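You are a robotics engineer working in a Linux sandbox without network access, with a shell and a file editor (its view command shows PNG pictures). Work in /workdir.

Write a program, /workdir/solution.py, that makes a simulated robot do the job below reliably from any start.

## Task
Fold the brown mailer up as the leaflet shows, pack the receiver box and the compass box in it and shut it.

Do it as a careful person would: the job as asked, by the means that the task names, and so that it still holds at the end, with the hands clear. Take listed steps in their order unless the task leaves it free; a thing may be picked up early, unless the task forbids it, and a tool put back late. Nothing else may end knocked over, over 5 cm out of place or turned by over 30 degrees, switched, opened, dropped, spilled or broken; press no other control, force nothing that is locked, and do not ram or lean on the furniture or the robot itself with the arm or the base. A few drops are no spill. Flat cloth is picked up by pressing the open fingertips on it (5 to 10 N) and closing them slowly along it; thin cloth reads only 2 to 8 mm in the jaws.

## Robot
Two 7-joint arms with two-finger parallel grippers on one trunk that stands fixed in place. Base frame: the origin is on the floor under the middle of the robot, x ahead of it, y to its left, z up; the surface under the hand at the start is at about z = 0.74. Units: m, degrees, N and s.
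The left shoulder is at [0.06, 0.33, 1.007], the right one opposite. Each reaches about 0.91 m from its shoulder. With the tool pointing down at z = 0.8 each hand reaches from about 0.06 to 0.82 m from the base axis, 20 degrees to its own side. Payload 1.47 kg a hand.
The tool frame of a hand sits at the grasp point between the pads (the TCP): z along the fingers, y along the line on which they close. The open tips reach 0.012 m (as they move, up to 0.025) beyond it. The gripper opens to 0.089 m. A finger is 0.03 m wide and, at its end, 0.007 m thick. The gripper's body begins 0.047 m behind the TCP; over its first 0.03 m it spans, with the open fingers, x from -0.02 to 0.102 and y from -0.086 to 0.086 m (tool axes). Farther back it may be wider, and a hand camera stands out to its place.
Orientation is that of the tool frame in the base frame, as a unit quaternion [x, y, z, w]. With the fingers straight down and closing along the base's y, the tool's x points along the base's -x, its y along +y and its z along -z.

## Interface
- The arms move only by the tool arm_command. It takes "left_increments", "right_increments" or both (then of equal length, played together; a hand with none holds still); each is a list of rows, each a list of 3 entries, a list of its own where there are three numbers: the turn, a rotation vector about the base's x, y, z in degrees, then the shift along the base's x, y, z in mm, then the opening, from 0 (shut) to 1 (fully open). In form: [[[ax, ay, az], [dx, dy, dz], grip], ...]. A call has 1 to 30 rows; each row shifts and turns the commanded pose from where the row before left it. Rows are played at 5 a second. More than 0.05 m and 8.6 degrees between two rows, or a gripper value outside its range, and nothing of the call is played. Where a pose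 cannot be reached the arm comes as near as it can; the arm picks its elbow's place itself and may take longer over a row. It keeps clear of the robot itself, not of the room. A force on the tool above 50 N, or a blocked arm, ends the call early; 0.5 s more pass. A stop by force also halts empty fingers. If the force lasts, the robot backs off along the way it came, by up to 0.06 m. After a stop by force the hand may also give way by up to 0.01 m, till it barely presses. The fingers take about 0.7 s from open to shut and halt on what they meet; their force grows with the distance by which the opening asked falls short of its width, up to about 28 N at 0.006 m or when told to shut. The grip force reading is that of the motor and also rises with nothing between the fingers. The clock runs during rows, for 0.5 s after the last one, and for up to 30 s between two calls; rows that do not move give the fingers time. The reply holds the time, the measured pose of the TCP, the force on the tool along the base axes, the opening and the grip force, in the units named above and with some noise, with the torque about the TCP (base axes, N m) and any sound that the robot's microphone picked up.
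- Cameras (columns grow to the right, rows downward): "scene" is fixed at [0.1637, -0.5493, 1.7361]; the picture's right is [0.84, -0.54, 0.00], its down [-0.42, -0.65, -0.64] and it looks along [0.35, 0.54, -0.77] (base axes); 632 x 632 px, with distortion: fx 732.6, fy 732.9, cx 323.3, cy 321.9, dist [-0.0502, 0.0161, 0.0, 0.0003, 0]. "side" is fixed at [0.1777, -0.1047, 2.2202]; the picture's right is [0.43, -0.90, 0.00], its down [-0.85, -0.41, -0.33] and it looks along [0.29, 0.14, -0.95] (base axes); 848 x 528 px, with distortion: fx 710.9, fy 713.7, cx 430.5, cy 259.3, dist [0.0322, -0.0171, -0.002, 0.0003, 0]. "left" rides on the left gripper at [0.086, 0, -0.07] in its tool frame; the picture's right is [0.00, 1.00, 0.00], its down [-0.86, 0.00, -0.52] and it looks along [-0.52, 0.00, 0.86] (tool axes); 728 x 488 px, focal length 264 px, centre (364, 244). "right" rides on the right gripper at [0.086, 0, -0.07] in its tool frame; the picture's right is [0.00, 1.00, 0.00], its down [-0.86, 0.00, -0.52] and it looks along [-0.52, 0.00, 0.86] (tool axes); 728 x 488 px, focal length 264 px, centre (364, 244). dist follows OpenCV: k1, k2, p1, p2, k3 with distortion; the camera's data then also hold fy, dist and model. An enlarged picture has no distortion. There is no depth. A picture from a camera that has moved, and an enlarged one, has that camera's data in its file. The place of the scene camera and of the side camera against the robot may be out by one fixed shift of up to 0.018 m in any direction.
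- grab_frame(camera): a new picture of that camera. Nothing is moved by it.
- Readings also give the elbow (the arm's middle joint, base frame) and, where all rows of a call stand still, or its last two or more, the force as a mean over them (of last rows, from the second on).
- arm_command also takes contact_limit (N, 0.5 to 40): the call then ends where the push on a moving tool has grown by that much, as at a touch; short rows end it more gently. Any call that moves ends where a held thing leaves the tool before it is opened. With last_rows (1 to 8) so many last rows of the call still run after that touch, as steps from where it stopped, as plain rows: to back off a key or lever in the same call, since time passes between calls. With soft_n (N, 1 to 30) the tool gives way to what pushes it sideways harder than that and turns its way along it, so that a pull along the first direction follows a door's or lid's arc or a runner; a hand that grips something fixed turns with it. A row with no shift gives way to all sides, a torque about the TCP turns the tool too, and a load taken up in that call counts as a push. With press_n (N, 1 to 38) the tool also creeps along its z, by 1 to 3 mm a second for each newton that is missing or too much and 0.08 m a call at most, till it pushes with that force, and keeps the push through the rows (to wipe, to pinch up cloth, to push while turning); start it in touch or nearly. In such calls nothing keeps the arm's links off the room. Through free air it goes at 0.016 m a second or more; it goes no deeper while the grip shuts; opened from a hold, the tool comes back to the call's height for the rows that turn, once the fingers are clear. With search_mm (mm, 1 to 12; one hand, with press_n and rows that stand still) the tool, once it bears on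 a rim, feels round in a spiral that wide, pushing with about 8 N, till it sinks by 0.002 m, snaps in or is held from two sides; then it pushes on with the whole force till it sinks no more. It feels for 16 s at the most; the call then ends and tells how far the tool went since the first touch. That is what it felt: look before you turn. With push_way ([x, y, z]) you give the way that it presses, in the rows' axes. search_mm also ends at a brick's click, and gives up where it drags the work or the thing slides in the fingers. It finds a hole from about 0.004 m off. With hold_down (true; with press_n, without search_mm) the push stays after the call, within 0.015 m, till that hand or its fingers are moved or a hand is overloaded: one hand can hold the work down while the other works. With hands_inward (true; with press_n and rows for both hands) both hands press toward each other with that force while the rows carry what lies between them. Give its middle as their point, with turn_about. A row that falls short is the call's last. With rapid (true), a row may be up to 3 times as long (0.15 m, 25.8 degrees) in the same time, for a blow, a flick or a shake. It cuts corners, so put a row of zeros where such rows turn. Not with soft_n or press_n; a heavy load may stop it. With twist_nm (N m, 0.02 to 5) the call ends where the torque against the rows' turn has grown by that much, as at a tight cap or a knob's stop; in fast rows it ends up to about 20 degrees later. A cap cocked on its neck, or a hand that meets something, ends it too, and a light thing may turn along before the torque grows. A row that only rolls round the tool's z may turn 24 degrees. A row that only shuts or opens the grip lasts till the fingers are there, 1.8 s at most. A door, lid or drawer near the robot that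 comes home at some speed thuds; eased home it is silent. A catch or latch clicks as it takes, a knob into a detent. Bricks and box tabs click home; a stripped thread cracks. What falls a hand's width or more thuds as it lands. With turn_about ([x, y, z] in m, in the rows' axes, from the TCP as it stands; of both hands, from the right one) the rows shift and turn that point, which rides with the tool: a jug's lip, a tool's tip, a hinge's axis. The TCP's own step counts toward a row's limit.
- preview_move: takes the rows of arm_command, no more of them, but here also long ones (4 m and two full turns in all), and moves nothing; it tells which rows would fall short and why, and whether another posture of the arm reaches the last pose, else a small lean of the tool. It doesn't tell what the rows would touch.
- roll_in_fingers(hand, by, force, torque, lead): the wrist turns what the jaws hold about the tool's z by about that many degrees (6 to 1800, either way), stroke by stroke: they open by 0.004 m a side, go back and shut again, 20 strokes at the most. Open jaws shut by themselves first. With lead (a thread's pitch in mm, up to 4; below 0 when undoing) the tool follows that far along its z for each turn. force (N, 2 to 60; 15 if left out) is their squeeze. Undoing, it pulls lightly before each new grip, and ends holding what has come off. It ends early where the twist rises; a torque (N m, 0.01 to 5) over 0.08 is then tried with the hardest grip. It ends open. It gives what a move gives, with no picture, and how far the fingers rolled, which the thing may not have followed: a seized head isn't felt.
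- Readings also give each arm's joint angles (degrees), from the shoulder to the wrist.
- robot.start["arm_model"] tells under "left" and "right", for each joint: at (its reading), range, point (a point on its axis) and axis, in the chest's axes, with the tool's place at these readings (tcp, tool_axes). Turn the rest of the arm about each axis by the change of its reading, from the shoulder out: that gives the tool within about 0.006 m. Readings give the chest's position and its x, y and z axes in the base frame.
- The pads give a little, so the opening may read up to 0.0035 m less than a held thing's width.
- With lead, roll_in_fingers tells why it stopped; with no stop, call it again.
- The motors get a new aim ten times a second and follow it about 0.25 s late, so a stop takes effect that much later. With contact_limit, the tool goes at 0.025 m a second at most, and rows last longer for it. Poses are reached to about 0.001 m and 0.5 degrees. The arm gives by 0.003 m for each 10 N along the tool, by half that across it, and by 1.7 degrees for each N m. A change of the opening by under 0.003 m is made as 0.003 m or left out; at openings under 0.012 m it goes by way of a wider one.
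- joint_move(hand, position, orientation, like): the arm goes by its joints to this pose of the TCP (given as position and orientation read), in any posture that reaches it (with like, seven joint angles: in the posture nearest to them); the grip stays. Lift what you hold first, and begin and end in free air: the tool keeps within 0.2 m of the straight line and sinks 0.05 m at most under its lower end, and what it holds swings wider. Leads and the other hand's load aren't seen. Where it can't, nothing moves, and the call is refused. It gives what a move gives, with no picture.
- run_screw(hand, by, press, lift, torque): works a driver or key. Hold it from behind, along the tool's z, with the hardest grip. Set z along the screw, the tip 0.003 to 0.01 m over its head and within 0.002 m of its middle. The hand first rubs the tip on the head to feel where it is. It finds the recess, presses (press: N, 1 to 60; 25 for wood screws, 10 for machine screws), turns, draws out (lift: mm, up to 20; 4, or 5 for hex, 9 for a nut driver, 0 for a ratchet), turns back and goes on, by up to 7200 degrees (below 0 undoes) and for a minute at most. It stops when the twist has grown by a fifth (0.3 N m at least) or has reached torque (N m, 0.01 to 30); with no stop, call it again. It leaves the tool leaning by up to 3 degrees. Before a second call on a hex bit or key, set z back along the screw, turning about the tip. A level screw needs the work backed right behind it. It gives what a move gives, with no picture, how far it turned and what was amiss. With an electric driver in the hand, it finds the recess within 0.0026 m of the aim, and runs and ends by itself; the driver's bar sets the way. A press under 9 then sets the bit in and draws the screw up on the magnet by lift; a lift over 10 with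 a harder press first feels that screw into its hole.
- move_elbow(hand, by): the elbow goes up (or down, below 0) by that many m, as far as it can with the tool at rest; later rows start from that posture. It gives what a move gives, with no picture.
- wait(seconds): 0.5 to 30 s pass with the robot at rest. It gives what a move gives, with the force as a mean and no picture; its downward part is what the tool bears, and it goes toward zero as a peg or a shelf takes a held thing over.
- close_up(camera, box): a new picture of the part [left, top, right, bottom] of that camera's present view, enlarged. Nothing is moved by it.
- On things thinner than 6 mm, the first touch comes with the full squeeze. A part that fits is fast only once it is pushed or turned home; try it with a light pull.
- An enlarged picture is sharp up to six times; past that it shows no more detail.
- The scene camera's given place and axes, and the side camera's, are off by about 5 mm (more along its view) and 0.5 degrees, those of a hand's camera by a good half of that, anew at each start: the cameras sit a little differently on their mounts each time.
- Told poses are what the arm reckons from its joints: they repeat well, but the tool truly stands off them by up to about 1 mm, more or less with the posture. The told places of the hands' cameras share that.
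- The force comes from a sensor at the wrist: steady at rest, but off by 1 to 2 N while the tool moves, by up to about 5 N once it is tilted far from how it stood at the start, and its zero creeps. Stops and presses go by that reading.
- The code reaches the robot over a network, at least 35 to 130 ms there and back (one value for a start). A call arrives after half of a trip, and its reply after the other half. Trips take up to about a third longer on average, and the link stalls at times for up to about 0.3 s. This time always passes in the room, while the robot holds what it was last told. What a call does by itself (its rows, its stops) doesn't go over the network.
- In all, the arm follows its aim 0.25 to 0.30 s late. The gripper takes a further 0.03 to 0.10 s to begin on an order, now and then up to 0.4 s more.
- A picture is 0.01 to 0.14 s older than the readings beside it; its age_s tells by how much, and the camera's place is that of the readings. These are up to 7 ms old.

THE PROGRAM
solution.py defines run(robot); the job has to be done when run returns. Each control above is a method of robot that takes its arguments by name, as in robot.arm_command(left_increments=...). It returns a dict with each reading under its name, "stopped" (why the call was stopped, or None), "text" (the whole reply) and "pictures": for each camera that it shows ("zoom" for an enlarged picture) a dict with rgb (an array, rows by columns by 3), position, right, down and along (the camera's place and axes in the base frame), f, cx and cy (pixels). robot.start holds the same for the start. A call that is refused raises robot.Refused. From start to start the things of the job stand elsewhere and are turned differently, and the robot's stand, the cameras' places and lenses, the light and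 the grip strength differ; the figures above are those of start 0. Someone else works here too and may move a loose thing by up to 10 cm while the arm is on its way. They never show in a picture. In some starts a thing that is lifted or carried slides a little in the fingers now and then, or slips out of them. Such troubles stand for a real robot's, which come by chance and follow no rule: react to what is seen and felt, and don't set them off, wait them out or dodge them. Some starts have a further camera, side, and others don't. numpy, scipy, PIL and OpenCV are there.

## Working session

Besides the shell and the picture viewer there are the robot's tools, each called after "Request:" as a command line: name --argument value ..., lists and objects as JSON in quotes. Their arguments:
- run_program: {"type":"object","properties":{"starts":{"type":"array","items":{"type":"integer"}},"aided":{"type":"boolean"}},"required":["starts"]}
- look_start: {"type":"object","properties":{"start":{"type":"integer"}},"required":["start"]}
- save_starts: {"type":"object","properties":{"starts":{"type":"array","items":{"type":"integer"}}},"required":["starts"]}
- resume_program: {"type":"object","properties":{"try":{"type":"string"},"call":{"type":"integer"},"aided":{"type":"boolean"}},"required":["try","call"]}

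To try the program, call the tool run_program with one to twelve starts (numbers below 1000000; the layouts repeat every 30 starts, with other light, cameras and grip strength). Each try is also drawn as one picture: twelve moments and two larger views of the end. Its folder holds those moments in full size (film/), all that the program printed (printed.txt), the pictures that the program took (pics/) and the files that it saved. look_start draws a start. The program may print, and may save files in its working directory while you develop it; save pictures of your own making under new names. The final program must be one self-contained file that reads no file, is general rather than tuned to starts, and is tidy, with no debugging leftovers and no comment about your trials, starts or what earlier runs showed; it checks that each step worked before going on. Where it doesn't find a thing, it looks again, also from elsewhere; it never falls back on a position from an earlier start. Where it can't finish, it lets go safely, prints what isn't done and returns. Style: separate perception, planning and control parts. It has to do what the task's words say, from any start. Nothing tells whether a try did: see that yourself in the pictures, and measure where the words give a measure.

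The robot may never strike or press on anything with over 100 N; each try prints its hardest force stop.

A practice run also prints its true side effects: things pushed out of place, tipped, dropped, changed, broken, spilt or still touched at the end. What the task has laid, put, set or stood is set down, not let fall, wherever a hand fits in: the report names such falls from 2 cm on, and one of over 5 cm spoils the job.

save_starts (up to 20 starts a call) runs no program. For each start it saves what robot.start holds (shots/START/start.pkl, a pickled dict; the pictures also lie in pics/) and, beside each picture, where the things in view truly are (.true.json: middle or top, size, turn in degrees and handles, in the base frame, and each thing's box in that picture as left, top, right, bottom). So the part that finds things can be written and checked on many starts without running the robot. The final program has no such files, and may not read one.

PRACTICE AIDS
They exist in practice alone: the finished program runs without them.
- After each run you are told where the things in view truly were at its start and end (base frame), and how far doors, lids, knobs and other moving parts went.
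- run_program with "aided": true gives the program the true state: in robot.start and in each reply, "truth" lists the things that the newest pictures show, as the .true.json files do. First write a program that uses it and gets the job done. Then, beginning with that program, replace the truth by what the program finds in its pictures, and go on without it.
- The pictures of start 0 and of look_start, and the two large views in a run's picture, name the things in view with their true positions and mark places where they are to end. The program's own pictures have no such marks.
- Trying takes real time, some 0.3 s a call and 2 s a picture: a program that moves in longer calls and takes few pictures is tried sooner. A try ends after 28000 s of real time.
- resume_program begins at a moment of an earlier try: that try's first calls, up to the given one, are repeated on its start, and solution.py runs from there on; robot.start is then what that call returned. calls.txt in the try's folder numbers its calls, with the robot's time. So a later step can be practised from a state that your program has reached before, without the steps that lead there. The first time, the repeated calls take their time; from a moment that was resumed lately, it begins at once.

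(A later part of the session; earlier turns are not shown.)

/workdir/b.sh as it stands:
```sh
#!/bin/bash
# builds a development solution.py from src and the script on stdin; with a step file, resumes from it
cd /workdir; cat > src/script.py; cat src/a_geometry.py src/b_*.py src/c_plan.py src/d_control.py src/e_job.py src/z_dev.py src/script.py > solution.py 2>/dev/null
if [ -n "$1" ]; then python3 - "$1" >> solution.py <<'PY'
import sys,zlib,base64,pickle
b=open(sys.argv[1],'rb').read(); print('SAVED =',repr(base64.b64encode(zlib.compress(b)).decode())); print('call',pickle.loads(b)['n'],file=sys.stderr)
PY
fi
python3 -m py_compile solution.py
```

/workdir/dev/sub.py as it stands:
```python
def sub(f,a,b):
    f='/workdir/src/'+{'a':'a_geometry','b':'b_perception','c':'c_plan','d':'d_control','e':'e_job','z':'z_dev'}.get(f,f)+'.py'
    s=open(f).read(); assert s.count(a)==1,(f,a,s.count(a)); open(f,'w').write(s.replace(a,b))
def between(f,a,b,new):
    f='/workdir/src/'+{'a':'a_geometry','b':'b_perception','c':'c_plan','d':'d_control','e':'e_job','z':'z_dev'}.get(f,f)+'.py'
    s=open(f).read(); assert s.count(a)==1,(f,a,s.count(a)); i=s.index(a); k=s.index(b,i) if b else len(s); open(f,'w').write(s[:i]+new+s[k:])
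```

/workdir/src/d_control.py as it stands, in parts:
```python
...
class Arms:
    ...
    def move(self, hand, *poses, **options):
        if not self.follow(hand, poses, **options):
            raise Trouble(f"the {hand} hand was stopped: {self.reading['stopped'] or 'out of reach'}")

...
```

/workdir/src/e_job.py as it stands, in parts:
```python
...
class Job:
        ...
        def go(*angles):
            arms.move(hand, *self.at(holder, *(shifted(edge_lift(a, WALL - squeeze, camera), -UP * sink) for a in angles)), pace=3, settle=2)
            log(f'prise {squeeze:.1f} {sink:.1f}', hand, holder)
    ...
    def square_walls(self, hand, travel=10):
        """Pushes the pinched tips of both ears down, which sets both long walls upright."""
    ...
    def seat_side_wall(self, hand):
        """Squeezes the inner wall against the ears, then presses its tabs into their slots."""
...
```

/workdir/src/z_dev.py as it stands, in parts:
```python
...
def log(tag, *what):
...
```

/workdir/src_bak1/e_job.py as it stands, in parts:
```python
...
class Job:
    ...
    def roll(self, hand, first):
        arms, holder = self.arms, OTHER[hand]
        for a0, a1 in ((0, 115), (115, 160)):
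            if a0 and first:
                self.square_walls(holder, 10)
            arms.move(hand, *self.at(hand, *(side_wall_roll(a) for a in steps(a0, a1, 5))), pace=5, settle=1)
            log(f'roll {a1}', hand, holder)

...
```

Request:
run_program --starts '[1,11,5,16]' --aided true

```text
start 1: the program ran to its end; ended at 158 s after 74 calls; force stops 0; side effects: none; picture: runs/055_start1/film.png
truly, at the start (base frame, m): brown mailer middle [0.615, 0.079, 0.741], turned 36.0 degrees; receiver box middle [0.707, 0.41, 0.748], turned 155.0 degrees; brown mailer inside top [0.613, 0.082, 0.743], turned 36.0 degrees; compass box middle [0.685, -0.269, 0.748], turned 154.0 degrees
truly, at the end (base frame, m): brown mailer middle [0.612, 0.08, 0.742], turned 35.0 degrees; receiver box middle [0.707, 0.41, 0.748], turned 155.0 degrees; brown mailer inside top [0.61, 0.084, 0.743], turned 35.0 degrees; compass box middle [0.685, -0.269, 0.748], turned 154.0 degrees; brown mailer front wall middle [0.647, 0.032, 0.771], turned to 83.4 degrees (shut 90.0, open 0.0); brown mailer left front ear middle [0.553, -0.035, 0.769], turned to -1.1 degrees (shut 90.0, open 0.0); brown mailer left outer wall middle [0.512, 0.009, 0.742], turned to 0.0 degrees (shut 90.0, open 0.0); brown mailer back wall middle [0.562, 0.151, 0.742], turned to 0.0 degrees (shut 90.0, open 0.0); brown mailer left back ear middle [0.469, 0.083, 0.742], turned to 0.0 degrees (shut 90.0, open 0.0); brown mailer left wall top middle [0.485, -0.01, 0.742], turned to -0.0 degrees (shut 90.0, open 0.0); brown mailer right front ear middle [0.741, 0.098, 0.769], turned to -1.1 degrees (shut 90.0, open 0.0); brown mailer left inner wall middle [0.459, -0.029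, 0.742], turned to -0.0 degrees (shut 90.0, open 0.0); brown mailer lid middle [0.513, 0.219, 0.742], turned to -0.0 degrees (shut 90.0, open 0.0); brown mailer right outer wall middle [0.712, 0.152, 0.742], turned to 0.0 degrees (shut 90.0, open 0.0); brown mailer left lid wing middle [0.428, 0.16, 0.741], turned to -0.0 degrees (shut 90.0, open 0.0); brown mailer right back ear middle [0.657, 0.216, 0.742], turned to 0.0 degrees (shut 90.0, open 0.0)
truly, parts that move: brown mailer lid turns from 90 (shut) to 0 (open) degrees: -0 at the start, -0 to -0 on the way, -0 at the end; brown mailer tuck flap turns from 90 (shut) to 0 (open) degrees: -0 at the start, -0 to -0 on the way, -0 at the end; brown mailer back wall turns from 90 (shut) to 0 (open) degrees: -0 at the start, -0 to -0 on the way, 0 at the end; brown mailer left lid wing turns from 90 (shut) to 0 (open) degrees: -0 at the start, -0 to -0 on the way, -0 at the end; brown mailer right lid wing turns from 90 (shut) to 0 (open) degrees: 0 at the start, 0 to 0 on the way, 0 at the end; brown mailer left back ear turns from 90 (shut) to 0 (open) degrees: 0 at the start, 0 to 0 on the way, 0 at the end; brown mailer right back ear turns from 90 (shut) to 0 (open) degrees: 0 at the start, 0 to 0 on the way, 0 at the end; brown mailer left outer wall turns from 90 (shut) to 0 (open) degrees: -0 at the start, -0 to -0 on the way, 0 at the end
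TROUBLE [73] the robot refused joint_move: it found no way there; nothing moved
real 179 s, cpu 13

start 11: the program ran to its end; ended at 703 s after 285 calls; force stops 0; side effects: dx mailer right front ear is still touched; dx mailer right back ear is still touched; picture: runs/055_start11/film.png
truly, at the start (base frame, m): brown mailer middle [0.607, 0.004, 0.741], turned -120.0 degrees; receiver box middle [0.67, 0.267, 0.748], turned -33.0 degrees; brown mailer inside top [0.61, 0.002, 0.743], turned -120.0 degrees; compass box middle [0.592, -0.245, 0.748], turned -69.0 degrees; brown mailer right inner wall middle [0.512, -0.159, 0.741], turned to 0.0 degrees (shut 90.0, open 0.0); brown mailer right wall top middle [0.528, -0.131, 0.741], turned to 0.0 degrees (shut 90.0, open 0.0); brown mailer left front ear middle [0.592, 0.146, 0.741], turned to -0.0 degrees (shut 90.0, open 0.0); brown mailer right front ear middle [0.476, -0.053, 0.741], turned to -0.0 degrees (shut 90.0, open 0.0); brown mailer right outer wall middle [0.545, -0.102, 0.741], turned to -0.0 degrees (shut 90.0, open 0.0); brown mailer front wall middle [0.533, 0.047, 0.741], turned to 0.0 degrees (shut 90.0, open 0.0); brown mailer right back ear middle [0.622, -0.138, 0.741], turned to 0.0 degrees (shut 90.0, open 0.0); brown mailer left outer wall middle [0.669, 0.11, 0.741], turned to -0.0 degrees (shut 90.0, open 0.0); brown mailer left wall top middle [0.685, 0.138, 0.741], turned to 0.0 degrees (shut 90.0, open 0.0); brown mailer left inner wall middle [0.702, 0.166, 0.741], turned to 0.0 degrees (shut 90.0, open 0.0); brown mailer right lid wing middle [0.702, -0.172, 0.741], turned to 0.0 degrees (shut 90.0, open 0.0)
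truly, at the end (base frame, m): brown mailer middle [0.527, 0.027, 0.742], turned -90.0 degrees; receiver box middle [0.608, 0.344, 0.748], turned -33.0 degrees; brown mailer inside top [0.531, 0.027, 0.743], turned -90.0 degrees; compass box middle [0.593, -0.217, 0.748], turned -60.0 degrees; brown mailer right front ear middle [0.494, -0.062, 0.771], turned to 89.8 degrees (shut 90.0, open 0.0); brown mailer right back ear middle [0.56, -0.063, 0.772], turned to 90.1 degrees (shut 90.0, open 0.0); brown mailer right outer wall middle [0.526, -0.096, 0.742], turned to 0.3 degrees (shut 90.0, open 0.0); brown mailer right wall top middle [0.526, -0.129, 0.742], turned to 0.0 degrees (shut 90.0, open 0.0); brown mailer left lid wing middle [0.587, 0.13, 0.856], turned to 9.6 degrees (shut 90.0, open 0.0); brown mailer left inner wall middle [0.528, 0.129, 0.807], turned to 69.5 degrees (shut 90.0, open 0.0); brown mailer right inner wall middle [0.526, -0.161, 0.743], turned to 0.1 degrees (shut 90.0, open 0.0); brown mailer front wall middle [0.47, 0.028, 0.771], turned to 88.6 degrees (shut 90.0, open 0.0); brown mailer back wall middle [0.585, 0.027, 0.772], turned to 86.8 degrees (shut 90.0, open 0.0); brown mailer right lid wing middle [0.589, -0.077, 0.857], turned to 0.4 degrees (shut 90.0, open 0.0); brown mailer left wall top middle [0.528, 0.156, 0.793], turned to 34.1 degrees (shut 90.0, open 0.0); brown mailer lid middle [0.589, 0.027, 0.856], turned to 0.6 degrees (shut 90.0, open 0.0)
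truly, parts that move: brown mailer right inner wall turns from 90 (shut) to 0 (open) degrees: 0 at the start, 0 to 0.8 on the way, 0.1 at the end; brown mailer right wall top turns from 90 (shut) to 0 (open) degrees: 0 at the start, -0.7 to 0.7 on the way, 0 at the end; brown mailer left front ear turns from 90 (shut) to 0 (open) degrees: -0 at the start, -17.4 to 152.2 on the way, 88.9 at the end; brown mailer right front ear turns from 90 (shut) to 0 (open) degrees: -0 at the start, -17.4 to 150.5 on the way, 89.8 at the end; brown mailer right outer wall turns from 90 (shut) to 0 (open) degrees: -0 at the start, -0 to 1.8 on the way, 0.3 at the end; brown mailer front wall turns from 90 (shut) to 0 (open) degrees: 0 at the start, 0 to 142.6 on the way, 88.6 at the end; brown mailer right back ear turns from 90 (shut) to 0 (open) degrees: 0 at the start, -13.7 to 151.5 on the way, 90.1 at the end; brown mailer left outer wall turns from 90 (shut) to 0 (open) degrees: -0 at the start, -0 to 95.7 on the way, 53.8 at the end
TROUBLE [285] the left wall's tabs did not click in
real 799 s, cpu 34

start 5: the program ran to its end; ended at 718 s after 293 calls; force stops 0; side effects: dx mailer right front ear is still touched; dx mailer right back ear is still touched; picture: runs/055_start5/film.png
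truly, at the start (base frame, m): brown mailer middle [0.442, 0.07, 0.741], turned -89.0 degrees; receiver box middle [0.543, 0.367, 0.748], turned -84.0 degrees; brown mailer inside top [0.446, 0.07, 0.743], turned -89.0 degrees; compass box middle [0.54, -0.197, 0.748], turned -132.0 degrees; brown mailer right inner wall middle [0.444, -0.118, 0.741], turned to 0.0 degrees (shut 90.0, open 0.0); brown mailer right wall top middle [0.444, -0.086, 0.741], turned to 0.0 degrees (shut 90.0, open 0.0); brown mailer right outer wall middle [0.443, -0.053, 0.741], turned to -0.0 degrees (shut 90.0, open 0.0); brown mailer right front ear middle [0.359, -0.046, 0.741], turned to -0.0 degrees (shut 90.0, open 0.0); brown mailer right back ear middle [0.528, -0.044, 0.741], turned to 0.0 degrees (shut 90.0, open 0.0); brown mailer left inner wall middle [0.44, 0.258, 0.741], turned to 0.0 degrees (shut 90.0, open 0.0); brown mailer left wall top middle [0.44, 0.226, 0.741], turned to 0.0 degrees (shut 90.0, open 0.0); brown mailer left front ear middle [0.356, 0.184, 0.741], turned to -0.0 degrees (shut 90.0, open 0.0); brown mailer left outer wall middle [0.441, 0.193, 0.741], turned to -0.0 degrees (shut 90.0, open 0.0); brown mailer right lid wing middle [0.614, -0.032, 0.741], turned to 0.0 degrees (shut 90.0, open 0.0); brown mailer left back ear middle [0.525, 0.186, 0.741], turned to 0.0 degrees (shut 90.0, open 0.0); brown mailer front wall middle [0.356, 0.069, 0.741], turned to 0.0 degrees (shut 90.0, open 0.0)
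truly, at the end (base frame, m): brown mailer middle [0.511, 0.001, 0.742], turned -90.0 degrees; receiver box middle [0.543, 0.367, 0.748], turned -84.0 degrees; brown mailer inside top [0.515, 0.001, 0.743], turned -90.0 degrees; compass box middle [0.593, -0.291, 0.748], turned -131.0 degrees; brown mailer right front ear middle [0.478, -0.089, 0.771], turned to 89.9 degrees (shut 90.0, open 0.0); brown mailer right back ear middle [0.545, -0.089, 0.772], turned to 89.9 degrees (shut 90.0, open 0.0); brown mailer right outer wall middle [0.511, -0.122, 0.742], turned to 0.6 degrees (shut 90.0, open 0.0); brown mailer right wall top middle [0.511, -0.155, 0.742], turned to -0.0 degrees (shut 90.0, open 0.0); brown mailer left inner wall middle [0.511, 0.103, 0.808], turned to 67.5 degrees (shut 90.0, open 0.0); brown mailer left lid wing middle [0.574, 0.104, 0.857], turned to 9.6 degrees (shut 90.0, open 0.0); brown mailer right inner wall middle [0.511, -0.187, 0.742], turned to 0.2 degrees (shut 90.0, open 0.0); brown mailer front wall middle [0.453, 0.001, 0.771], turned to 87.2 degrees (shut 90.0, open 0.0); brown mailer right lid wing middle [0.578, -0.103, 0.856], turned to 0.5 degrees (shut 90.0, open 0.0); brown mailer back wall middle [0.57, 0.001, 0.771], turned to 84.5 degrees (shut 90.0, open 0.0); brown mailer left wall top middle [0.511, 0.129, 0.793], turned to 36.0 degrees (shut 90.0, open 0.0); brown mailer left front ear middle [0.478, 0.091, 0.771], turned to 89.1 degrees (shut 90.0, open 0.0)
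truly, parts that move: brown mailer right inner wall turns from 90 (shut) to 0 (open) degrees: 0 at the start, 0 to 0.9 on the way, 0.2 at the end; brown mailer right wall top turns from 90 (shut) to 0 (open) degrees: 0 at the start, -0.8 to 0.6 on the way, -0 at the end; brown mailer right outer wall turns from 90 (shut) to 0 (open) degrees: -0 at the start, -0 to 2 on the way, 0.6 at the end; brown mailer right front ear turns from 90 (shut) to 0 (open) degrees: -0 at the start, -13.9 to 150.8 on the way, 89.9 at the end; brown mailer right back ear turns from 90 (shut) to 0 (open) degrees: 0 at the start, -14.1 to 150.6 on the way, 89.9 at the end; brown mailer left inner wall turns from 90 (shut) to 0 (open) degrees: 0 at the start, 0 to 115.4 on the way, 67.5 at the end; brown mailer left wall top turns from 90 (shut) to 0 (open) degrees: 0 at the start, 0 to 65.7 on the way, 36 at the end; brown mailer left front ear turns from 90 (shut) to 0 (open) degrees: -0 at the start, -13.9 to 152.7 on the way, 89.1 at the end
TROUBLE [293] the left wall's tabs did not click in
real 803 s, cpu 36

start 16: the program ran to its end; ended at 69 s after 37 calls; force stops 0; side effects: none; picture: runs/055_start16/film.png
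truly, at the start (base frame, m): brown mailer middle [0.535, -0.164, 0.741], turned -19.0 degrees; receiver box middle [0.546, 0.268, 0.748], turned -92.0 degrees; brown mailer inside top [0.536, -0.16, 0.743], turned -19.0 degrees; compass box middle [0.552, -0.41, 0.748], turned -15.0 degrees; brown mailer left lid wing middle [0.493, 0.032, 0.741], turned to 0.0 degrees (shut 90.0, open 0.0); brown mailer left back ear middle [0.454, -0.047, 0.741], turned to 0.0 degrees (shut 90.0, open 0.0); brown mailer lid middle [0.59, -0.003, 0.741], turned to -0.0 degrees (shut 90.0, open 0.0); brown mailer left front ear middle [0.398, -0.207, 0.741], turned to -0.0 degrees (shut 90.0, open 0.0); brown mailer tuck flap middle [0.617, 0.073, 0.741], turned to -0.0 degrees (shut 90.0, open 0.0); brown mailer back wall middle [0.563, -0.083, 0.741], turned to -0.0 degrees (shut 90.0, open 0.0); brown mailer front wall middle [0.507, -0.245, 0.741], turned to 0.0 degrees (shut 90.0, open 0.0); brown mailer left outer wall middle [0.418, -0.124, 0.741], turned to -0.0 degrees (shut 90.0, open 0.0); brown mailer left wall top middle [0.387, -0.113, 0.741], turned to -0.0 degrees (shut 90.0, open 0.0); brown mailer left inner wall middle [0.357, -0.103, 0.741], turned to -0.0 degrees (shut 90.0, open 0.0); brown mailer right lid wing middle [0.689, -0.036, 0.741], turned to 0.0 degrees (shut 90.0, open 0.0); brown mailer right front ear middle [0.616, -0.282, 0.741], turned to -0.0 degrees (shut 90.0, open 0.0)
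truly, at the end (base frame, m): brown mailer middle [0.535, -0.164, 0.741], turned -19.0 degrees; receiver box middle [0.708, 0.329, 0.748], turned -92.0 degrees; brown mailer inside top [0.536, -0.16, 0.743], turned -19.0 degrees; compass box middle [0.552, -0.41, 0.748], turned -15.0 degrees; red plug middle [0.742, 0.61, 0.746], turned -180.0 degrees; brown mailer front wall middle [0.507, -0.245, 0.741], turned to 0.0 degrees (shut 90.0, open 0.0); brown mailer tuck flap middle [0.617, 0.073, 0.741], turned to -0.0 degrees (shut 90.0, open 0.0); brown mailer left front ear middle [0.398, -0.207, 0.741], turned to -0.0 degrees (shut 90.0, open 0.0); blue plug middle [0.862, 0.598, 0.747], turned -180.0 degrees; brown mailer right front ear middle [0.616, -0.282, 0.741], turned to -0.0 degrees (shut 90.0, open 0.0); brown mailer left outer wall middle [0.418, -0.124, 0.741], turned to -0.0 degrees (shut 90.0, open 0.0); brown mailer left wall top middle [0.387, -0.113, 0.741], turned to -0.0 degrees (shut 90.0, open 0.0); brown mailer lid middle [0.59, -0.003, 0.741], turned to -0.0 degrees (shut 90.0, open 0.0); brown mailer left lid wing middle [0.493, 0.032, 0.741], turned to 0.0 degrees (shut 90.0, open 0.0); brown mailer right outer wall middle [0.651, -0.204, 0.741], turned to -0.0 degrees (shut 90.0, open 0.0); brown mailer left inner wall middle [0.357, -0.103, 0.741], turned to -0.0 degrees (shut 90.0, open 0.0)
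truly, parts that move: brown mailer left lid wing turns from 90 (shut) to 0 (open) degrees: 0 at the start, 0 to 0 on the way, 0 at the end; brown mailer left back ear turns from 90 (shut) to 0 (open) degrees: 0 at the start, 0 to 0 on the way, 0 at the end; brown mailer lid turns from 90 (shut) to 0 (open) degrees: -0 at the start, -0 to -0 on the way, -0 at the end; brown mailer left front ear turns from 90 (shut) to 0 (open) degrees: -0 at the start, -0 to -0 on the way, -0 at the end; brown mailer tuck flap turns from 90 (shut) to 0 (open) degrees: -0 at the start, -0 to -0 on the way, -0 at the end; brown mailer back wall turns from 90 (shut) to 0 (open) degrees: -0 at the start, -0 to -0 on the way, -0 at the end; brown mailer front wall turns from 90 (shut) to 0 (open) degrees: 0 at the start, 0 to 0 on the way, 0 at the end; brown mailer left outer wall turns from 90 (shut) to 0 (open) degrees: -0 at the start, -0 to -0 on the way, -0 at the end
TROUBLE [37] the receiver box slipped out
real 65 s, cpu 10
```

```bash
cd /workdir; for s in 1 16; do echo "#### $s"; tail -n 7 runs/055_start$s/log.txt | cut -c1-200; done; for s in 11 5; do echo "#### $s"; sed -n '/== 11/,$p' runs/055_start$s/log.txt | cut -c1-260; done; grep -h "MOVED\|STOPPED\|REACH" runs/055_start{5,11}/log.txt | cut -c1-120
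```

```text
#### 1
[54 t102] prise 16.2 1.9 |r e[  0.1 -15.2   0.7] F[  2.8 -16.6  -0.2] g0.0/0 |l e[ 3.7 -3.4 18.9] F[-0.9  7.8 31.9] g0.0/0 | FW=14 | off [ 1.  -0.6  1. ] -0 tilt 0
[55 t104] prise 15.8 1.9 |r e[  0.1 -15.3   2.2] F[  1.5 -15.7   2.6] g0.0/0 |l e[ 3.7 -3.4 18.9] F[-1.1  7.8 32.2] g0.0/0 | FW=25 | off [ 1.  -0.6  1. ] -0 tilt 0
[56 t106] prise 16.0 1.9 |r e[  0.2 -15.6   5.3] F[ -1.7 -15.4   7.1] g0.0/0 |l e[ 3.8 -2.9 18.9] F[-0.9  7.8 31.7] g0.0/0 | FW=40 | off [ 1.  -0.6  1. ] -0 tilt 0
[62 t116] look | 613.2 79.5 35.8 n276 s0.97 err [ 1.2 -1.4] 0.2 right front=15 || FW=16
[68 t148] overfolded |r e[-0.3 -5.8  2.8] F[-0.8 -4.2  5.1] g24.0/24 |l e[ 3.8 -5.8 15.3] F[ 1.9  0.5 23.6] g0.0/0 | FW=140 LFE=-11 RFE=-11 | off [ 0.3 -0.9  1. ] 0 tilt 0
TROUBLE [73] the robot refused joint_move: it found no way there; nothing moved
[73 t158] end |l e[0.2 0.  0.2] F[ 0.2 -0.1  0.3] g0.0/0 |r e[-0.1 -0.3  0.4] F[0.3 2.3 0.7] g24.0/24 | FW=83 | off [-0.7  1.1  2. ] -1 tilt 0
#### 16
== 1 move the receiver box out of the way [22]
[26 t49] receiver | 546.0 266.9 -91.5 n48 s0.79 err [-1.1 -0.1] -0.5
[29 t54] receiver | 546.2 265.5 -91.6 n48 s1.00 err [-2.5 -0.3] -0.4
[32 t62] picked receiver |l e[-0.3 -0.6 -0.1] F[-0.1 -0.   0. ] g44.4/0 |  | off [-0.6  0.4  1. ] -0 tilt 0
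   STOPPED [34] stopped in row 7 (left hand): the held thing left the tool; the commanded pose is now the measured one
TROUBLE [37] the receiver box slipped out
[37 t69] end |l e[-0.  -0.5 -0.5] F[-0.1 -0.  -0.6] g30.0/30 |r e[ 0.2  0.4 -0.3] F[0.3 0.2 0.4] g0.0/0 |  | off [-0.6  0.4  1. ] -0 tilt 0
#### 11
== 11 roll the left side wall [247]
[254 t638] pinched ears |r e[-0.2  0.3  0.2] F[-0.7  0.1  1.5] g3.2/0 | BW=73 FW=76 LBE=90 LFE=91 LLW=10? RBE=89 RFE=89 | off [-1.  -0.8  2. ] -1 tilt 0
[266 t667] lifted |l e[-0.8  0.4  0.4] F[-0.   0.1 -1. ] g14.0/14 |r e[ 0.3  0.6 -0.3] F[ 0.9  0.  -0.4] g3.2/0 | BW=73 FW=76 LBE=90 LFE=91 LIW=6 LLW=10? LOW=82 LWT=7 RBE=91 RFE=91 | off [ 2.  -0.8  3. ] 0 tilt 1
[267 t672] roll 115 |l e[2.4 0.8 5.7] F[ 2.1 -0.3  8.9] g45.6/43 |r e[ 0.6  0.5 -0.4] F[ 1.4  0.4 -0.8] g3.2/0 | BW=73 FW=76 LBE=109 LFE=114 LIW=66 LLW=10? LOW=96 LWT=44 RBE=91 RFE=92 | off [ 3.  -1.8  1. ] 0 tilt 0
[274 t682] square -1.4 |r e[-2.8  1.7  9.9] F[ 1.9 -3.7 14. ] g4.0/0 | BW=86 FW=88 LBE=91 LFE=91 LIW=66 LLW=10 LOW=90 LWT=53 RBE=95 RFE=96 | off [ 2.  -0.8  1. ] 1 tilt 0
[276 t686] roll 160 |l e[-0.4  0.4  1.5] F[-0.   1.   2.8] g27.6/29 |r e[0.5 1.  0.6] F[ 0.9 -0.5 -0.5] g3.2/0 | BW=87 FW=89 LBE=90 LFE=91 LIW=100 LLW=10 LOW=90 LWT=60 RBE=91 RFE=91 | off [-1.   1.2  2. ] 1 tilt 0
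[277 t688] squeezed |l e[-0.6  0.2  0.6] F[-0.1  1.1 -0.2] g9.2/6 | BW=87 FW=89 LBE=90 LFE=90 LIW=120 LLW=10 LOW=90 LWT=60 RBE=91 RFE=91 | off [-1.   1.2  2. ] 0 tilt 0
[278 t692] slid |l e[-0.4  0.8 13.8] F[-3.4 -5.6 26.8] g9.2/6 | BW=87 FW=89 LBE=90 LFE=90 LIW=119 LLW=10? LOW=90 LWT=61 RBE=91 RFE=91 | off [-1.   1.2  2. ] 0 tilt 0
[284 t702] pressed |l e[0.3 0.7 9.1] F[-0.1 -3.3 14.9] g0.0/0 | BW=87? FW=89 LBE=93 LFE=89 LIW=82 LLW=10 LOW=54 LWT=38 RBE=90 RFE=90 | off [-2.   1.1  2. ] 0 tilt 0
TROUBLE [285] the left wall's tabs did not click in
[285 t703] end |l e[-0.3 -0.8  1.7] F[0.8 0.4 0.3] g0.0/0 |r e[0.1 0.1 0.6] F[ 0.1 -0.4 -0.5] g3.2/0 | BW=87 FW=89 LBE=93 LFE=89 LIW=70 LLW=10 LOW=54 LWT=34 RBE=90 RFE=90 | off [-2.   1.1  2. ] 0 tilt 0
#### 5
== 11 roll the left side wall [258]
[265 t659] pinched ears |r e[ 0.2 -0.3  0.2] F[-0.3 -0.1 -0.6] g2.9/0 | BW=74 FW=76 LBE=89 LFE=91 LLW=10? RBE=90 RFE=90 | off [0.3 0.1 2. ] -0 tilt 0
[277 t685] lifted |l e[-0.  -0.3  0.3] F[-1.1 -0.1 -0.4] g13.5/14 |r e[ 0.6 -0.1  0.3] F[ 0.9  0.1 -0.3] g3.1/0 | BW=74 FW=76 LBE=89 LFE=91 LIW=6 LLW=10? LOW=83 LWT=6 RBE=91 RFE=91 | off [1.3 0.1 2. ] -0 tilt 0
[278 t691] roll 115 |l e[ 2.2 -0.3  4.4] F[-0.3 -0.5  6.8] g43.2/43 |r e[ 0.9 -0.2  0.2] F[ 1.4  0.4 -0.7] g3.1/0 | BW=74 FW=76 LBE=107 LFE=110 LIW=63 LLW=10? LOW=95 LWT=48 RBE=91 RFE=92 | off [ 1.3 -0.9  1. ] 1 tilt 0
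[282 t697] square 0.4 |r e[-0.6  1.8  5.8] F[ 2.3 -1.2  8.5] g3.6/0 | BW=84 FW=87 LBE=90 LFE=91 LIW=64 LLW=10? LOW=90 LWT=54 RBE=92 RFE=92 | off [1.3 0.1 1. ] 1 tilt 0
[284 t701] roll 160 |l e[ 0.9 -1.1  1.2] F[-0.3  0.2  1.8] g28.1/29 |r e[0.3 0.1 0.8] F[0.8 0.1 2.8] g3.1/0 | BW=84 FW=87 LBE=90 LFE=91 LIW=94 LLW=10? LOW=90 LWT=66 RBE=91 RFE=91 | off [0.3 0.1 1. ] 1 tilt 0
[285 t702] squeezed |l e[ 0.7 -1.1  0.3] F[-1.2 -0.2 -0.2] g9.1/6 | BW=84 FW=87 LBE=90 LFE=90 LIW=115 LLW=10? LOW=90 LWT=64 RBE=91 RFE=91 | off [0.3 0.1 2. ] 1 tilt 0
[286 t707] slid |l e[0.2 0.6 6.4] F[-2.4 -1.6 11.4] g9.1/6 | BW=84 FW=87 LBE=90 LFE=90 LIW=115 LLW=10? LOW=90 LWT=65 RBE=91 RFE=91 | off [0.3 0.1 1. ] -0 tilt 0
[292 t716] pressed |l e[ 3.  -0.3  9.2] F[ 1.5 -2.3 15.7] g0.0/0 | BW=84? FW=87 LBE=92 LFE=89 LIW=79 LLW=10 LOW=55 LWT=40 RBE=90 RFE=90 | off [-0.7  1.1  1. ] -0 tilt 0
TROUBLE [293] the left wall's tabs did not click in
[293 t718] end |l e[ 1.1 -1.2  1.3] F[-0.1 -0.2 -0.1] g0.0/0 |r e[ 0.3 -0.3  0.8] F[ 0.3 -0.2  0.2] g2.9/0 | BW=84 FW=87 LBE=92 LFE=89 LIW=68 LLW=10 LOW=55 LWT=36 RBE=90 RFE=90 | off [-0.7  1.1  2. ] -0 tilt 0
   STOPPED [46] stopped in row 4 (right hand): the force on the tool changed by as much as was asked; the commanded pose
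   STOPPED [164] stopped in row 3 (right hand): the held thing left the tool; the commanded pose is now the measured one
   STOPPED [35] stopped in row 4 (left hand): the force on the tool changed by as much as was asked; the commanded pose 
   STOPPED [153] stopped in row 3 (right hand): the held thing left the tool; the commanded pose is now the measured one
   MOVED [226] compass box [0.592, -0.245, 0.748] [0.591, -0.214, 0.748] -61.0
```

```bash
cd /workdir; for r in 040 041 042 043 044 045 046; do echo "### $r"; cut -c1-210 runs/${r}_*/printed.txt | grep -i "roll\|squee\|slid\|press\|square\|SOUND\|lift" | head -14; done 2>/dev/null | head -90; ls src_bak1; grep -n "def fold_side_wall" -A48 src_bak1/e_job.py
```

```text
### 040
[13 t457] lifted |l e[-9.1  1.9  2.8] F[-16.9  -1.9   4.5] g14.8/14 G0 |r e[ 7.8  1.7 -1.7] F[12.1  0.4  8.1] g3.9/0 G26 | BW=92 FW=92 LBE=89? LFE=90 LIW=10 LLW=16 LOW=62 LWT=10 RBE=93 RFE=94 ROW=2 | off [12.9 
[14 t462] roll 90 |l e[1.9 2.  5.8] F[-1.4 -0.2  7.4] g55.1/52 G2 |r e[ 3.7  0.9 -1.7] F[4.9 1.2 5.2] g5.2/0 G27 | BW=90 FW=92 LBE=89 LFE=90 LIW=14 LLW=155 LOW=85 LWT=28 RBE=103 RFE=103 | off [15.9 -4.3  1. ] 1
[15 t466] roll 162 |l e[1.9 1.4 6.3] F[-0.  -0.8 12.2] g33.3/28 G3 |r e[ 3.4  0.5 -1.5] F[ 4.9 -0.2  6.4] g5.2/0 G27 | BW=90 FW=92 LBE=89 LFE=90 LIW=30 LLW=112 LOW=81 LWT=83 RBE=102 RFE=102 | off [15.9 -4.3  1.
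[16 t468] squeezed |l e[5.7 1.7 7.1] F[ 5.1  0.3 11.7] g34.3/6 G13 |r e[ 0.6 -0.7 -1.5] F[ 1.2 -0.3  6.6] g5.2/0 G27 | BW=90 FW=92 LBE=89 LFE=89 LIW=39 LLW=113 LOW=81 LWT=78 RBE=101 RFE=101 | off [11.9 -5.2  1.
### 041
[7 t441] lifted |l e[ 0.6  0.  -0.4] F[-1.1 -0.6  0.1] g13.5/14 G0 |r e[ 0.2 -0.1  0.3] F[ 0.6 -0.2 -0.5] g3.1/0 G25 | BW=75 FW=82 LBE=89? LFE=90 LIW=6 LLW=10? LOW=83 LWT=7 RBE=91 RFE=91 | off [ 1. -0.  2.] 0 t
[8 t447] roll 115 |l e[ 1.4 -0.4  0.3] F[ 0.1 -0.7  3. ] g42.9/43 G1 |r e[-0.  -0.1  0.2] F[ 0.5 -0.1 -0.9] g3.1/0 G25 | BW=75 FW=82 LBE=100 LFE=104 LIW=62 LLW=10? LOW=92 LWT=55 RBE=91 RFE=91 | off [ 1. -0.  2.
[9 t450] squared |r e[-1.5  2.  12.1] F[ 4.5 -5.9 20.1] g3.1/0 G25 |l e[ 0.8 -0.3  0.4] F[0.2 0.1 2.1] g42.9/43 G1 | BW=75? FW=92 LBE=90 LFE=91 LIW=60 LLW=10 LOW=90 LWT=57 RBE=92 RFE=92 | off [0. 0. 1.] 1 tilt 
[11 t455] roll 160 |l e[ 0.6 -0.3  0.7] F[-0.4 -0.6  2.4] g29.1/29 G2 |r e[0.5 0.1 0.7] F[ 1.4 -0.1  3.4] g3.1/0 G25 | BW=75? FW=91 LBE=90 LFE=91 LIW=94 LLW=10 LOW=90 LWT=64 RBE=91 RFE=91 | off [-1.  0.  1.] 1 
[12 t457] squeezed |l e[0.4 0.7 1.3] F[-1.7 -0.3  3.2] g11.7/6 G15 |r e[0.6 0.1 0.7] F[ 1.4 -0.1  2.9] g3.1/0 G24 | BW=75? FW=92 LBE=90 LFE=90 LIW=116 LLW=10? LOW=90 LWT=64 RBE=90 RFE=91 | off [-1.  1.  2.] 0 t
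### 042
[15 t442] lifted |l e[ 0.6 -0.8  0.8] F[-1.2 -0.5  0. ] g13.5/14 G0 |r e[ 0.1  0.4 -0.1] F[ 0.7 -0.3 -0.2] g3.1/0 G25 | BW=76 FW=77 LBE=89? LFE=90 LIW=6 LLW=10? LOW=84 LWT=7 RBE=91 RFE=91 | off [1. 1. 2.] 0 til
[16 t448] roll 115 |l e[ 1.9 -0.8  2.6] F[-0.3 -0.5  4.3] g43.9/43 G1 |r e[ 0.4  0.4 -0.2] F[ 1.4 -0.3  0.2] g3.1/0 G25 | BW=76 FW=77 LBE=105 LFE=107 LIW=59 LLW=10? LOW=94 LWT=53 RBE=91 RFE=91 | off [1. 1. 1.] 
[17 t450] square 12.0 |r e[-1.   1.4  6.9] F[ 2.5 -2.4 10.6] g3.6/0 G25 | BW=80 FW=82 LBE=95 LFE=96 LIW=57 LLW=10? LOW=91 LWT=58 RBE=93 RFE=93 | off [1. 1. 1.] 0 tilt 0
[18 t452] square 7.1 |r e[-0.4  2.1  5.5] F[ 2.8 -1.4  9.3] g3.1/0 G25 | BW=80 FW=92 LBE=90 LFE=91 LIW=57 LLW=10 LOW=90 LWT=58 RBE=92 RFE=92 | off [1. 1. 1.] 0 tilt 0
[20 t456] roll 160 |l e[ 0.6 -1.3  0.9] F[-0.4 -1.   1.5] g28.1/29 G2 |r e[-0.3  0.5  1.1] F[ 1.1 -0.5  3.9] g3.1/0 G25 | BW=80? FW=91 LBE=90 LFE=91 LIW=95 LLW=10 LOW=90 LWT=65 RBE=91 RFE=91 | off [0. 1. 1.] 0 
[21 t458] squeezed |l e[ 0.6 -0.5  2.4] F[-0.8 -0.2  3.2] g11.2/6 G16 |r e[-0.2  0.5  1.1] F[ 1.4 -0.6  3.8] g3.1/0 G24 | BW=80? FW=92 LBE=90 LFE=90 LIW=116 LLW=10? LOW=90 LWT=64 RBE=91 RFE=91 | off [0. 2. 2.] 
### 043
[15 t443] lifted |l e[ 0.3 -0.5  0.1] F[-1.3 -0.1  0.2] g13.5/14 G0 |r e[ 0.6 -0.  -0. ] F[ 0.9 -0.4 -0.2] g3.1/0 G26 | BW=76 FW=76 LBE=89? LFE=90 LIW=6 LLW=10 LOW=83 LWT=7 RBE=91 RFE=91 | off [ 1. -0.  2.] 0 t
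[16 t449] roll 115 |l e[ 1.5 -0.9  1.4] F[-0.  -0.1  2.9] g42.1/43 G1 |r e[ 0.4  0.  -0. ] F[ 0.5 -0.7 -0.7] g3.1/0 G25 | BW=75 FW=76 LBE=102 LFE=102 LIW=62 LLW=10 LOW=93 LWT=54 RBE=91 RFE=91 | off [ 1. -1.  2.
[17 t451] square 10.0 |r e[-1.3  0.9  6.2] F[ 1.1 -3.6  9.9] g3.1/0 G25 | BW=77 FW=78 LBE=99 LFE=99 LIW=62 LLW=10? LOW=92 LWT=55 RBE=92 RFE=93 | off [ 1. -1.  1.] 1 tilt 0
[18 t453] square 8.2 |r e[-1.1  1.2  6.3] F[ 1.2 -2.2  9.4] g3.1/0 G25 | BW=79 FW=80 LBE=95 LFE=96 LIW=61 LLW=10? LOW=91 LWT=56 RBE=92 RFE=92 | off [ 1. -1.  1.] 1 tilt 0
[19 t454] square 5.8 |r e[-0.9  1.8  6.4] F[ 1.  -1.5  8.3] g3.1/0 G25 | BW=82 FW=83 LBE=92 LFE=92 LIW=61 LLW=10? LOW=91 LWT=56 RBE=92 RFE=92 | off [ 1. -1.  1.] 1 tilt 0
[20 t456] square 3.4 |r e[-0.9  1.9  5.5] F[ 1.4 -0.9  7.5] g3.1/0 G25 | BW=82 FW=87 LBE=90 LFE=91 LIW=61 LLW=10 LOW=90 LWT=56 RBE=92 RFE=92 | off [ 1. -1.  1.] 1 tilt 0
[22 t460] roll 160 |l e[ 0.7 -0.5  1.4] F[-0.2 -0.2  2.3] g27.6/29 G2 |r e[0.4 0.1 0.8] F[ 1.3 -0.6  3.1] g3.1/0 G25 | BW=86 FW=87 LBE=90 LFE=91 LIW=74 LLW=10 LOW=90 LWT=86 RBE=91 RFE=91 | off [0. 0. 1.] 1 tilt
[23 t462] squeezed |l e[1.3 0.5 4.2] F[-0.8 -0.8  7.1] g11.7/6 G17 |r e[ 0.5 -0.1  0.7] F[1.1 0.4 1.4] g3.1/0 G25 | BW=86 FW=87 LBE=90 LFE=90 LIW=110 LLW=10? LOW=90 LWT=70 RBE=91 RFE=91 | off [0. 0. 1.] 0 tilt 
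### 044
[1 t462] squeezed |l e[-0.6  0.5  1.5] F[-1.   0.6  4.4] g9.1/6 G18 | BW=86 FW=87 LBE=90 LFE=90 LIW=110 LOW=90 LWT=71 RBE=91 RFE=91 | off [-0. -1.  1.] 0 tilt 0
[10 t475] press z 66 |l e[ 0.1 -0.2 -1.1] F[ 0.1 -0.3  0.2] g0.0/0 G22 | BW=86? FW=88? LBE=90 LFE=90 LIW=102 LLW=10 LOW=90 LWT=77 RBE=90 RFE=90 | off [-1.  1.  2.] -1 tilt 0
[11 t477] press z 62 |l e[ 0.3 -0.1  0.9] F[ 0.3 -1.5  4.7] g0.0/0 G22 | BW=86? FW=88? LBE=90 LFE=90 LIW=99 LLW=10 LOW=90 LWT=80 RBE=90 RFE=90 | off [-1.  1.  1.] -1 tilt 0
   SOUND heard: click, click
[12 t478] press z 59 |l e[0.7 0.1 3.6] F[ 0.  -4.3 10.7] g0.0/0 G22 | BW=86? FW=88? LBE=90 LFE=90 LIW=99 LLW=10 LOW=90 LWT=80 RBE=90 RFE=90 | off [-1.  1.  1.] -1 tilt 0
[13 t480] press z 56 |l e[0.8 0.3 6.5] F[ 0.4 -5.7 15.1] g0.0/0 G23 | BW=86? FW=88? LBE=90 LFE=90 LIW=99 LLW=10 LOW=90 LWT=80 RBE=90 RFE=90 | off [-1.  1.  1.] -1 tilt 0
[14 t481] press z 53 |l e[1.2 0.7 8.7] F[-0.1 -8.5 19.9] g0.0/0 G23 | BW=86? FW=88? LBE=90 LFE=90 LIW=91 LLW=10 LOW=90 LWT=90 RBE=90 RFE=90 | off [-1.  1.  1.] -1 tilt 0
### 045
[11 t532] lifted |r e[-0.6  0.5 -0.5] F[ 0.7 -0.3 -0.3] g14.0/14 G0 |l e[-0.2  0.4 -0.3] F[-0.9  0.   0.1] g9.6/0 G28 | BW=88 FW=91 LBE=90 LIW=90 LLW=10 LOW=90 LWT=91 RBE=89 RFE=90 RIW=6 RLW=-11 ROW=84 RWT=6 | 
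[14 t538] roll 115 |r e[-0.6  0.5  1. ] F[ 0.8 -0.6  2.8] g42.4/43 G1 |l e[-0.6  0.5 -0.6] F[-1.7 -0.4  0.1] g9.6/0 G28 | BW=88? FW=91 LBE=90 LIW=90 LLW=10 LOW=90 LWT=91 RBE=90 RFE=90 RIW=12 RLW=-11 ROW=90 RWT=
[15 t541] roll 160 |r e[-0.9  0.8  0.8] F[0.8 0.3 2.1] g29.1/29 G1 |l e[ 0.3  0.9 -0.6] F[-0.9 -0.1  0.2] g9.6/0 G28 | BW=88 FW=91 LBE=90 LIW=90 LLW=10 LOW=90 LWT=91 RBE=90 RFE=90 RIW=58 RLW=-11 ROW=90 RWT=99 |
[17 t543] squeezed |r e[0.  1.  2.4] F[1.7 1.3 5.3] g9.1/6 G10 | BW=88 FW=91 LBE=90 LIW=90 LLW=10 LOW=90 LWT=91 RBE=90 RFE=90 RIW=107 RLW=-11? ROW=90 RWT=73 | off [0. 0. 2.] 0 tilt 0
   SOUND heard: click, click
[18 t547] slid |r e[-0.   1.9  5.5] F[ 2.9 -0.4 11.3] g9.1/6 G11 | BW=89 FW=91 LBE=90 LIW=90 LLW=10 LOW=90 LWT=91 RBE=90 RFE=90 RIW=100 RLW=-11? ROW=90 RWT=80 | off [0. 0. 2.] 0 tilt 0
[24 t557] pressed |r e[-2.7  0.3  8.9] F[ 0.2 -4.  14.6] g0.0/0 G22 | BW=89? FW=91 LBE=90 LIW=90 LLW=10 LOW=90 LWT=91 RBE=90 RFE=90 RIW=90 RLW=-11 ROW=90 RWT=91 | off [-0. -1.  2.] 0 tilt 0
### 046
a_geometry.py
c_plan.py
d_control.py
e_job.py
script.py
z_dev.py
```

```bash
cd /workdir; python3 - <<'EOF'
exec(open('/workdir/dev/sub.py').read())
between('e',"        arms.move(hand, *roll[:24], pace=5)","        self.seat_side_wall(hand)",'''        arms.move(hand, *roll[:7], pace=5)
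        log('roll 30', hand, holder)
        if first:
            self.square_walls(holder)
        arms.clicks = 0
        arms.move(hand, *roll[7:19], pace=5)
        log('roll 90', hand, holder)
        arms.move(hand, *roll[19:25], pace=5)
        log('roll 120', hand, holder)
        arms.move(hand, *roll[25:], pace=5)
        log('roll 160', hand, holder)
''')
EOF
./b.sh runs/055_start11/step11.pkl <<'EOF'
def script(j, first): go(j, first)
EOF
```

```text
call 247
```

Request:
resume_program --try "runs/055_start11" --call 247 --aided true

```text
start 11: the program ran to its end; ended at 704 s after 40 calls; force stops 0; side effects: dx mailer right front ear is still touched; dx mailer right back ear is still touched; picture: runs/056_start11/film.png
truly, at the start (base frame, m): brown mailer middle [0.607, 0.004, 0.741], turned -120.0 degrees; receiver box middle [0.67, 0.267, 0.748], turned -33.0 degrees; brown mailer inside top [0.61, 0.002, 0.743], turned -120.0 degrees; compass box middle [0.592, -0.245, 0.748], turned -69.0 degrees; brown mailer right inner wall middle [0.512, -0.159, 0.741], turned to 0.0 degrees (shut 90.0, open 0.0); brown mailer right wall top middle [0.528, -0.131, 0.741], turned to 0.0 degrees (shut 90.0, open 0.0); brown mailer left front ear middle [0.592, 0.146, 0.741], turned to -0.0 degrees (shut 90.0, open 0.0); brown mailer right front ear middle [0.476, -0.053, 0.741], turned to -0.0 degrees (shut 90.0, open 0.0); brown mailer right outer wall middle [0.545, -0.102, 0.741], turned to -0.0 degrees (shut 90.0, open 0.0); brown mailer front wall middle [0.533, 0.047, 0.741], turned to 0.0 degrees (shut 90.0, open 0.0); brown mailer right back ear middle [0.622, -0.138, 0.741], turned to 0.0 degrees (shut 90.0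, open 0.0); brown mailer left outer wall middle [0.669, 0.11, 0.741], turned to -0.0 degrees (shut 90.0, open 0.0); brown mailer left wall top middle [0.685, 0.138, 0.741], turned to 0.0 degrees (shut 90.0, open 0.0); brown mailer left inner wall middle [0.702, 0.166, 0.741], turned to 0.0 degrees (shut 90.0, open 0.0); brown mailer right lid wing middle [0.702, -0.172, 0.741], turned to 0.0 degrees (shut 90.0, open 0.0)
truly, at the end (base frame, m): brown mailer middle [0.526, 0.031, 0.741], turned -90.0 degrees; receiver box middle [0.608, 0.344, 0.748], turned -33.0 degrees; brown mailer inside top [0.53, 0.031, 0.743], turned -90.0 degrees; compass box middle [0.594, -0.218, 0.748], turned -61.0 degrees; brown mailer right front ear middle [0.492, -0.058, 0.772], turned to 91.1 degrees (shut 90.0, open 0.0); brown mailer right back ear middle [0.562, -0.058, 0.772], turned to 90.9 degrees (shut 90.0, open 0.0); brown mailer right outer wall middle [0.527, -0.092, 0.742], turned to 0.3 degrees (shut 90.0, open 0.0); brown mailer right wall top middle [0.527, -0.125, 0.742], turned to -0.0 degrees (shut 90.0, open 0.0); brown mailer left lid wing middle [0.592, 0.135, 0.856], turned to 9.6 degrees (shut 90.0, open 0.0); brown mailer left wall top middle [0.526, 0.121, 0.801], turned to 80.0 degrees (shut 90.0, open 0.0); brown mailer right inner wall middle [0.527, -0.157, 0.742], turned to 0.1 degrees (shut 90.0, open 0.0); brown mailer front wall middle [0.467, 0.031, 0.771], turned to 85.0 degrees (shut 90.0, open 0.0); brown mailer back wall middle [0.586, 0.031, 0.771], turned to 83.0 degrees (shut 90.0, open 0.0); brown mailer right lid wing middle [0.596, -0.072, 0.856], turned to 0.4 degrees (shut 90.0, open 0.0); brown mailer left inner wall middle [0.526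, 0.118, 0.773], turned to 99.2 degrees (shut 90.0, open 0.0); brown mailer left outer wall middle [0.526, 0.125, 0.771], turned to 89.6 degrees (shut 90.0, open 0.0)
truly, parts that move: brown mailer right inner wall turns from 90 (shut) to 0 (open) degrees: 0 at the start, 0 to 0.8 on the way, 0.1 at the end; brown mailer right wall top turns from 90 (shut) to 0 (open) degrees: 0 at the start, -0.7 to 0.7 on the way, -0 at the end; brown mailer left front ear turns from 90 (shut) to 0 (open) degrees: -0 at the start, -17.4 to 152.2 on the way, 89.5 at the end; brown mailer right front ear turns from 90 (shut) to 0 (open) degrees: -0 at the start, -17.4 to 150.5 on the way, 91.1 at the end; brown mailer right outer wall turns from 90 (shut) to 0 (open) degrees: -0 at the start, -0 to 1.8 on the way, 0.3 at the end; brown mailer front wall turns from 90 (shut) to 0 (open) degrees: 0 at the start, 0 to 142.6 on the way, 85 at the end; brown mailer right back ear turns from 90 (shut) to 0 (open) degrees: 0 at the start, -13.7 to 151.5 on the way, 90.9 at the end; brown mailer left outer wall turns from 90 (shut) to 0 (open) degrees: -0 at the start, -0 to 93.7 on the way, 89.6 at the end
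TROUBLE [287] the left wall's tabs did not click in
real 121 s, cpu 2
```

```bash
cd /workdir; cut -c1-230 runs/056_start11/log.txt | sed 's/ | off.*//; s/LLW=[-0-9?]* //'
```

```text
== 11 roll the left side wall [247]
[254 t637] pinched ears |r e[ 0.1 -0.4  0.6] F[-1.1 -0.2  1.4] g3.2/0 | BW=73 FW=76 LBE=90 LFE=91 RBE=89 RFE=89
[266 t665] lifted |l e[-0.1  0.3  0.3] F[ 0.4  0.5 -0.9] g14.0/14 |r e[ 0.6 -0.2  0.3] F[ 1.2  0.2 -0.1] g3.2/0 | BW=73 FW=76 LBE=90 LFE=91 LIW=6 LOW=82 LWT=7 RBE=91 RFE=91
[267 t667] roll 30 |l e[0.6 0.3 1. ] F[-0.1  0.5  0.7] g27.6/27 |r e[ 0.8 -0.1  0.3] F[ 1.9  0.3 -0.3] g3.2/0 | BW=73 FW=76 LBE=102 LFE=104 LIW=9 LOW=94 LWT=11 RBE=91 RFE=91
[274 t677] square 0.2 |r e[-7.4  0.8 13. ] F[-1.9 -6.3 18.7] g4.8/0 | BW=84 FW=86 LBE=98 LFE=103 LIW=11 LOW=91 LWT=13 RBE=102 RFE=102
[276 t682] roll 90 |l e[0.4 0.5 1. ] F[-0.   1.   1.5] g52.4/52 |r e[0.4 0.2 1.2] F[ 2.3 -0.8  1.8] g4.8/0 | BW=84 FW=86 LBE=96 LFE=100 LIW=11 LOW=91 LWT=78 RBE=101 RFE=101
[277 t684] roll 120 |l e[1.1 0.6 2.5] F[0.8 0.3 2.6] g42.0/42 |r e[0.1 0.1 1.3] F[0.5 0.6 0.4] g4.8/0 | BW=84 FW=86 LBE=94 LFE=93 LIW=28 LOW=90 LWT=89 RBE=100 RFE=101
[278 t686] roll 160 |l e[0.9 0.9 1.8] F[ 0.3 -0.3  3.6] g27.6/29 |r e[-0.1 -0.   1.3] F[ 0.9 -0.7  4.2] g4.4/0 | BW=84 FW=86 LBE=91 LFE=91 LIW=71 LOW=90 LWT=90 RBE=100 RFE=100
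[279 t689] squeezed |l e[-1.6  1.9  2.6] F[-2.2  2.2  4. ] g9.6/6 | BW=83 FW=85 LBE=90 LFE=90 LIW=111 LOW=90 LWT=69 RBE=94 RFE=94
[280 t693] slid |l e[-1.7  2.5  9.6] F[-3.6 -0.3 17.9] g9.6/6 | BW=83 FW=85 LBE=90 LFE=90 LIW=104 LOW=90 LWT=76 RBE=94 RFE=94
[286 t702] pressed |l e[2.  0.4 7.5] F[ 2.7 -1.3 10.8] g0.0/0 | BW=83? FW=85 LBE=90 LFE=90 LIW=99 LOW=90 LWT=80 RBE=91 RFE=92
TROUBLE [287] the left wall's tabs did not click in
[287 t704] end |l e[0.1 0.3 1.4] F[0.7 0.7 0.1] g0.0/0 |r e[0.1 0.3 2. ] F[ 1.4 -0.2  4.1] g3.2/0 | BW=83 FW=85 LBE=90 LFE=90 LIW=99 LOW=90 LWT=80 RBE=91 RFE=91
```

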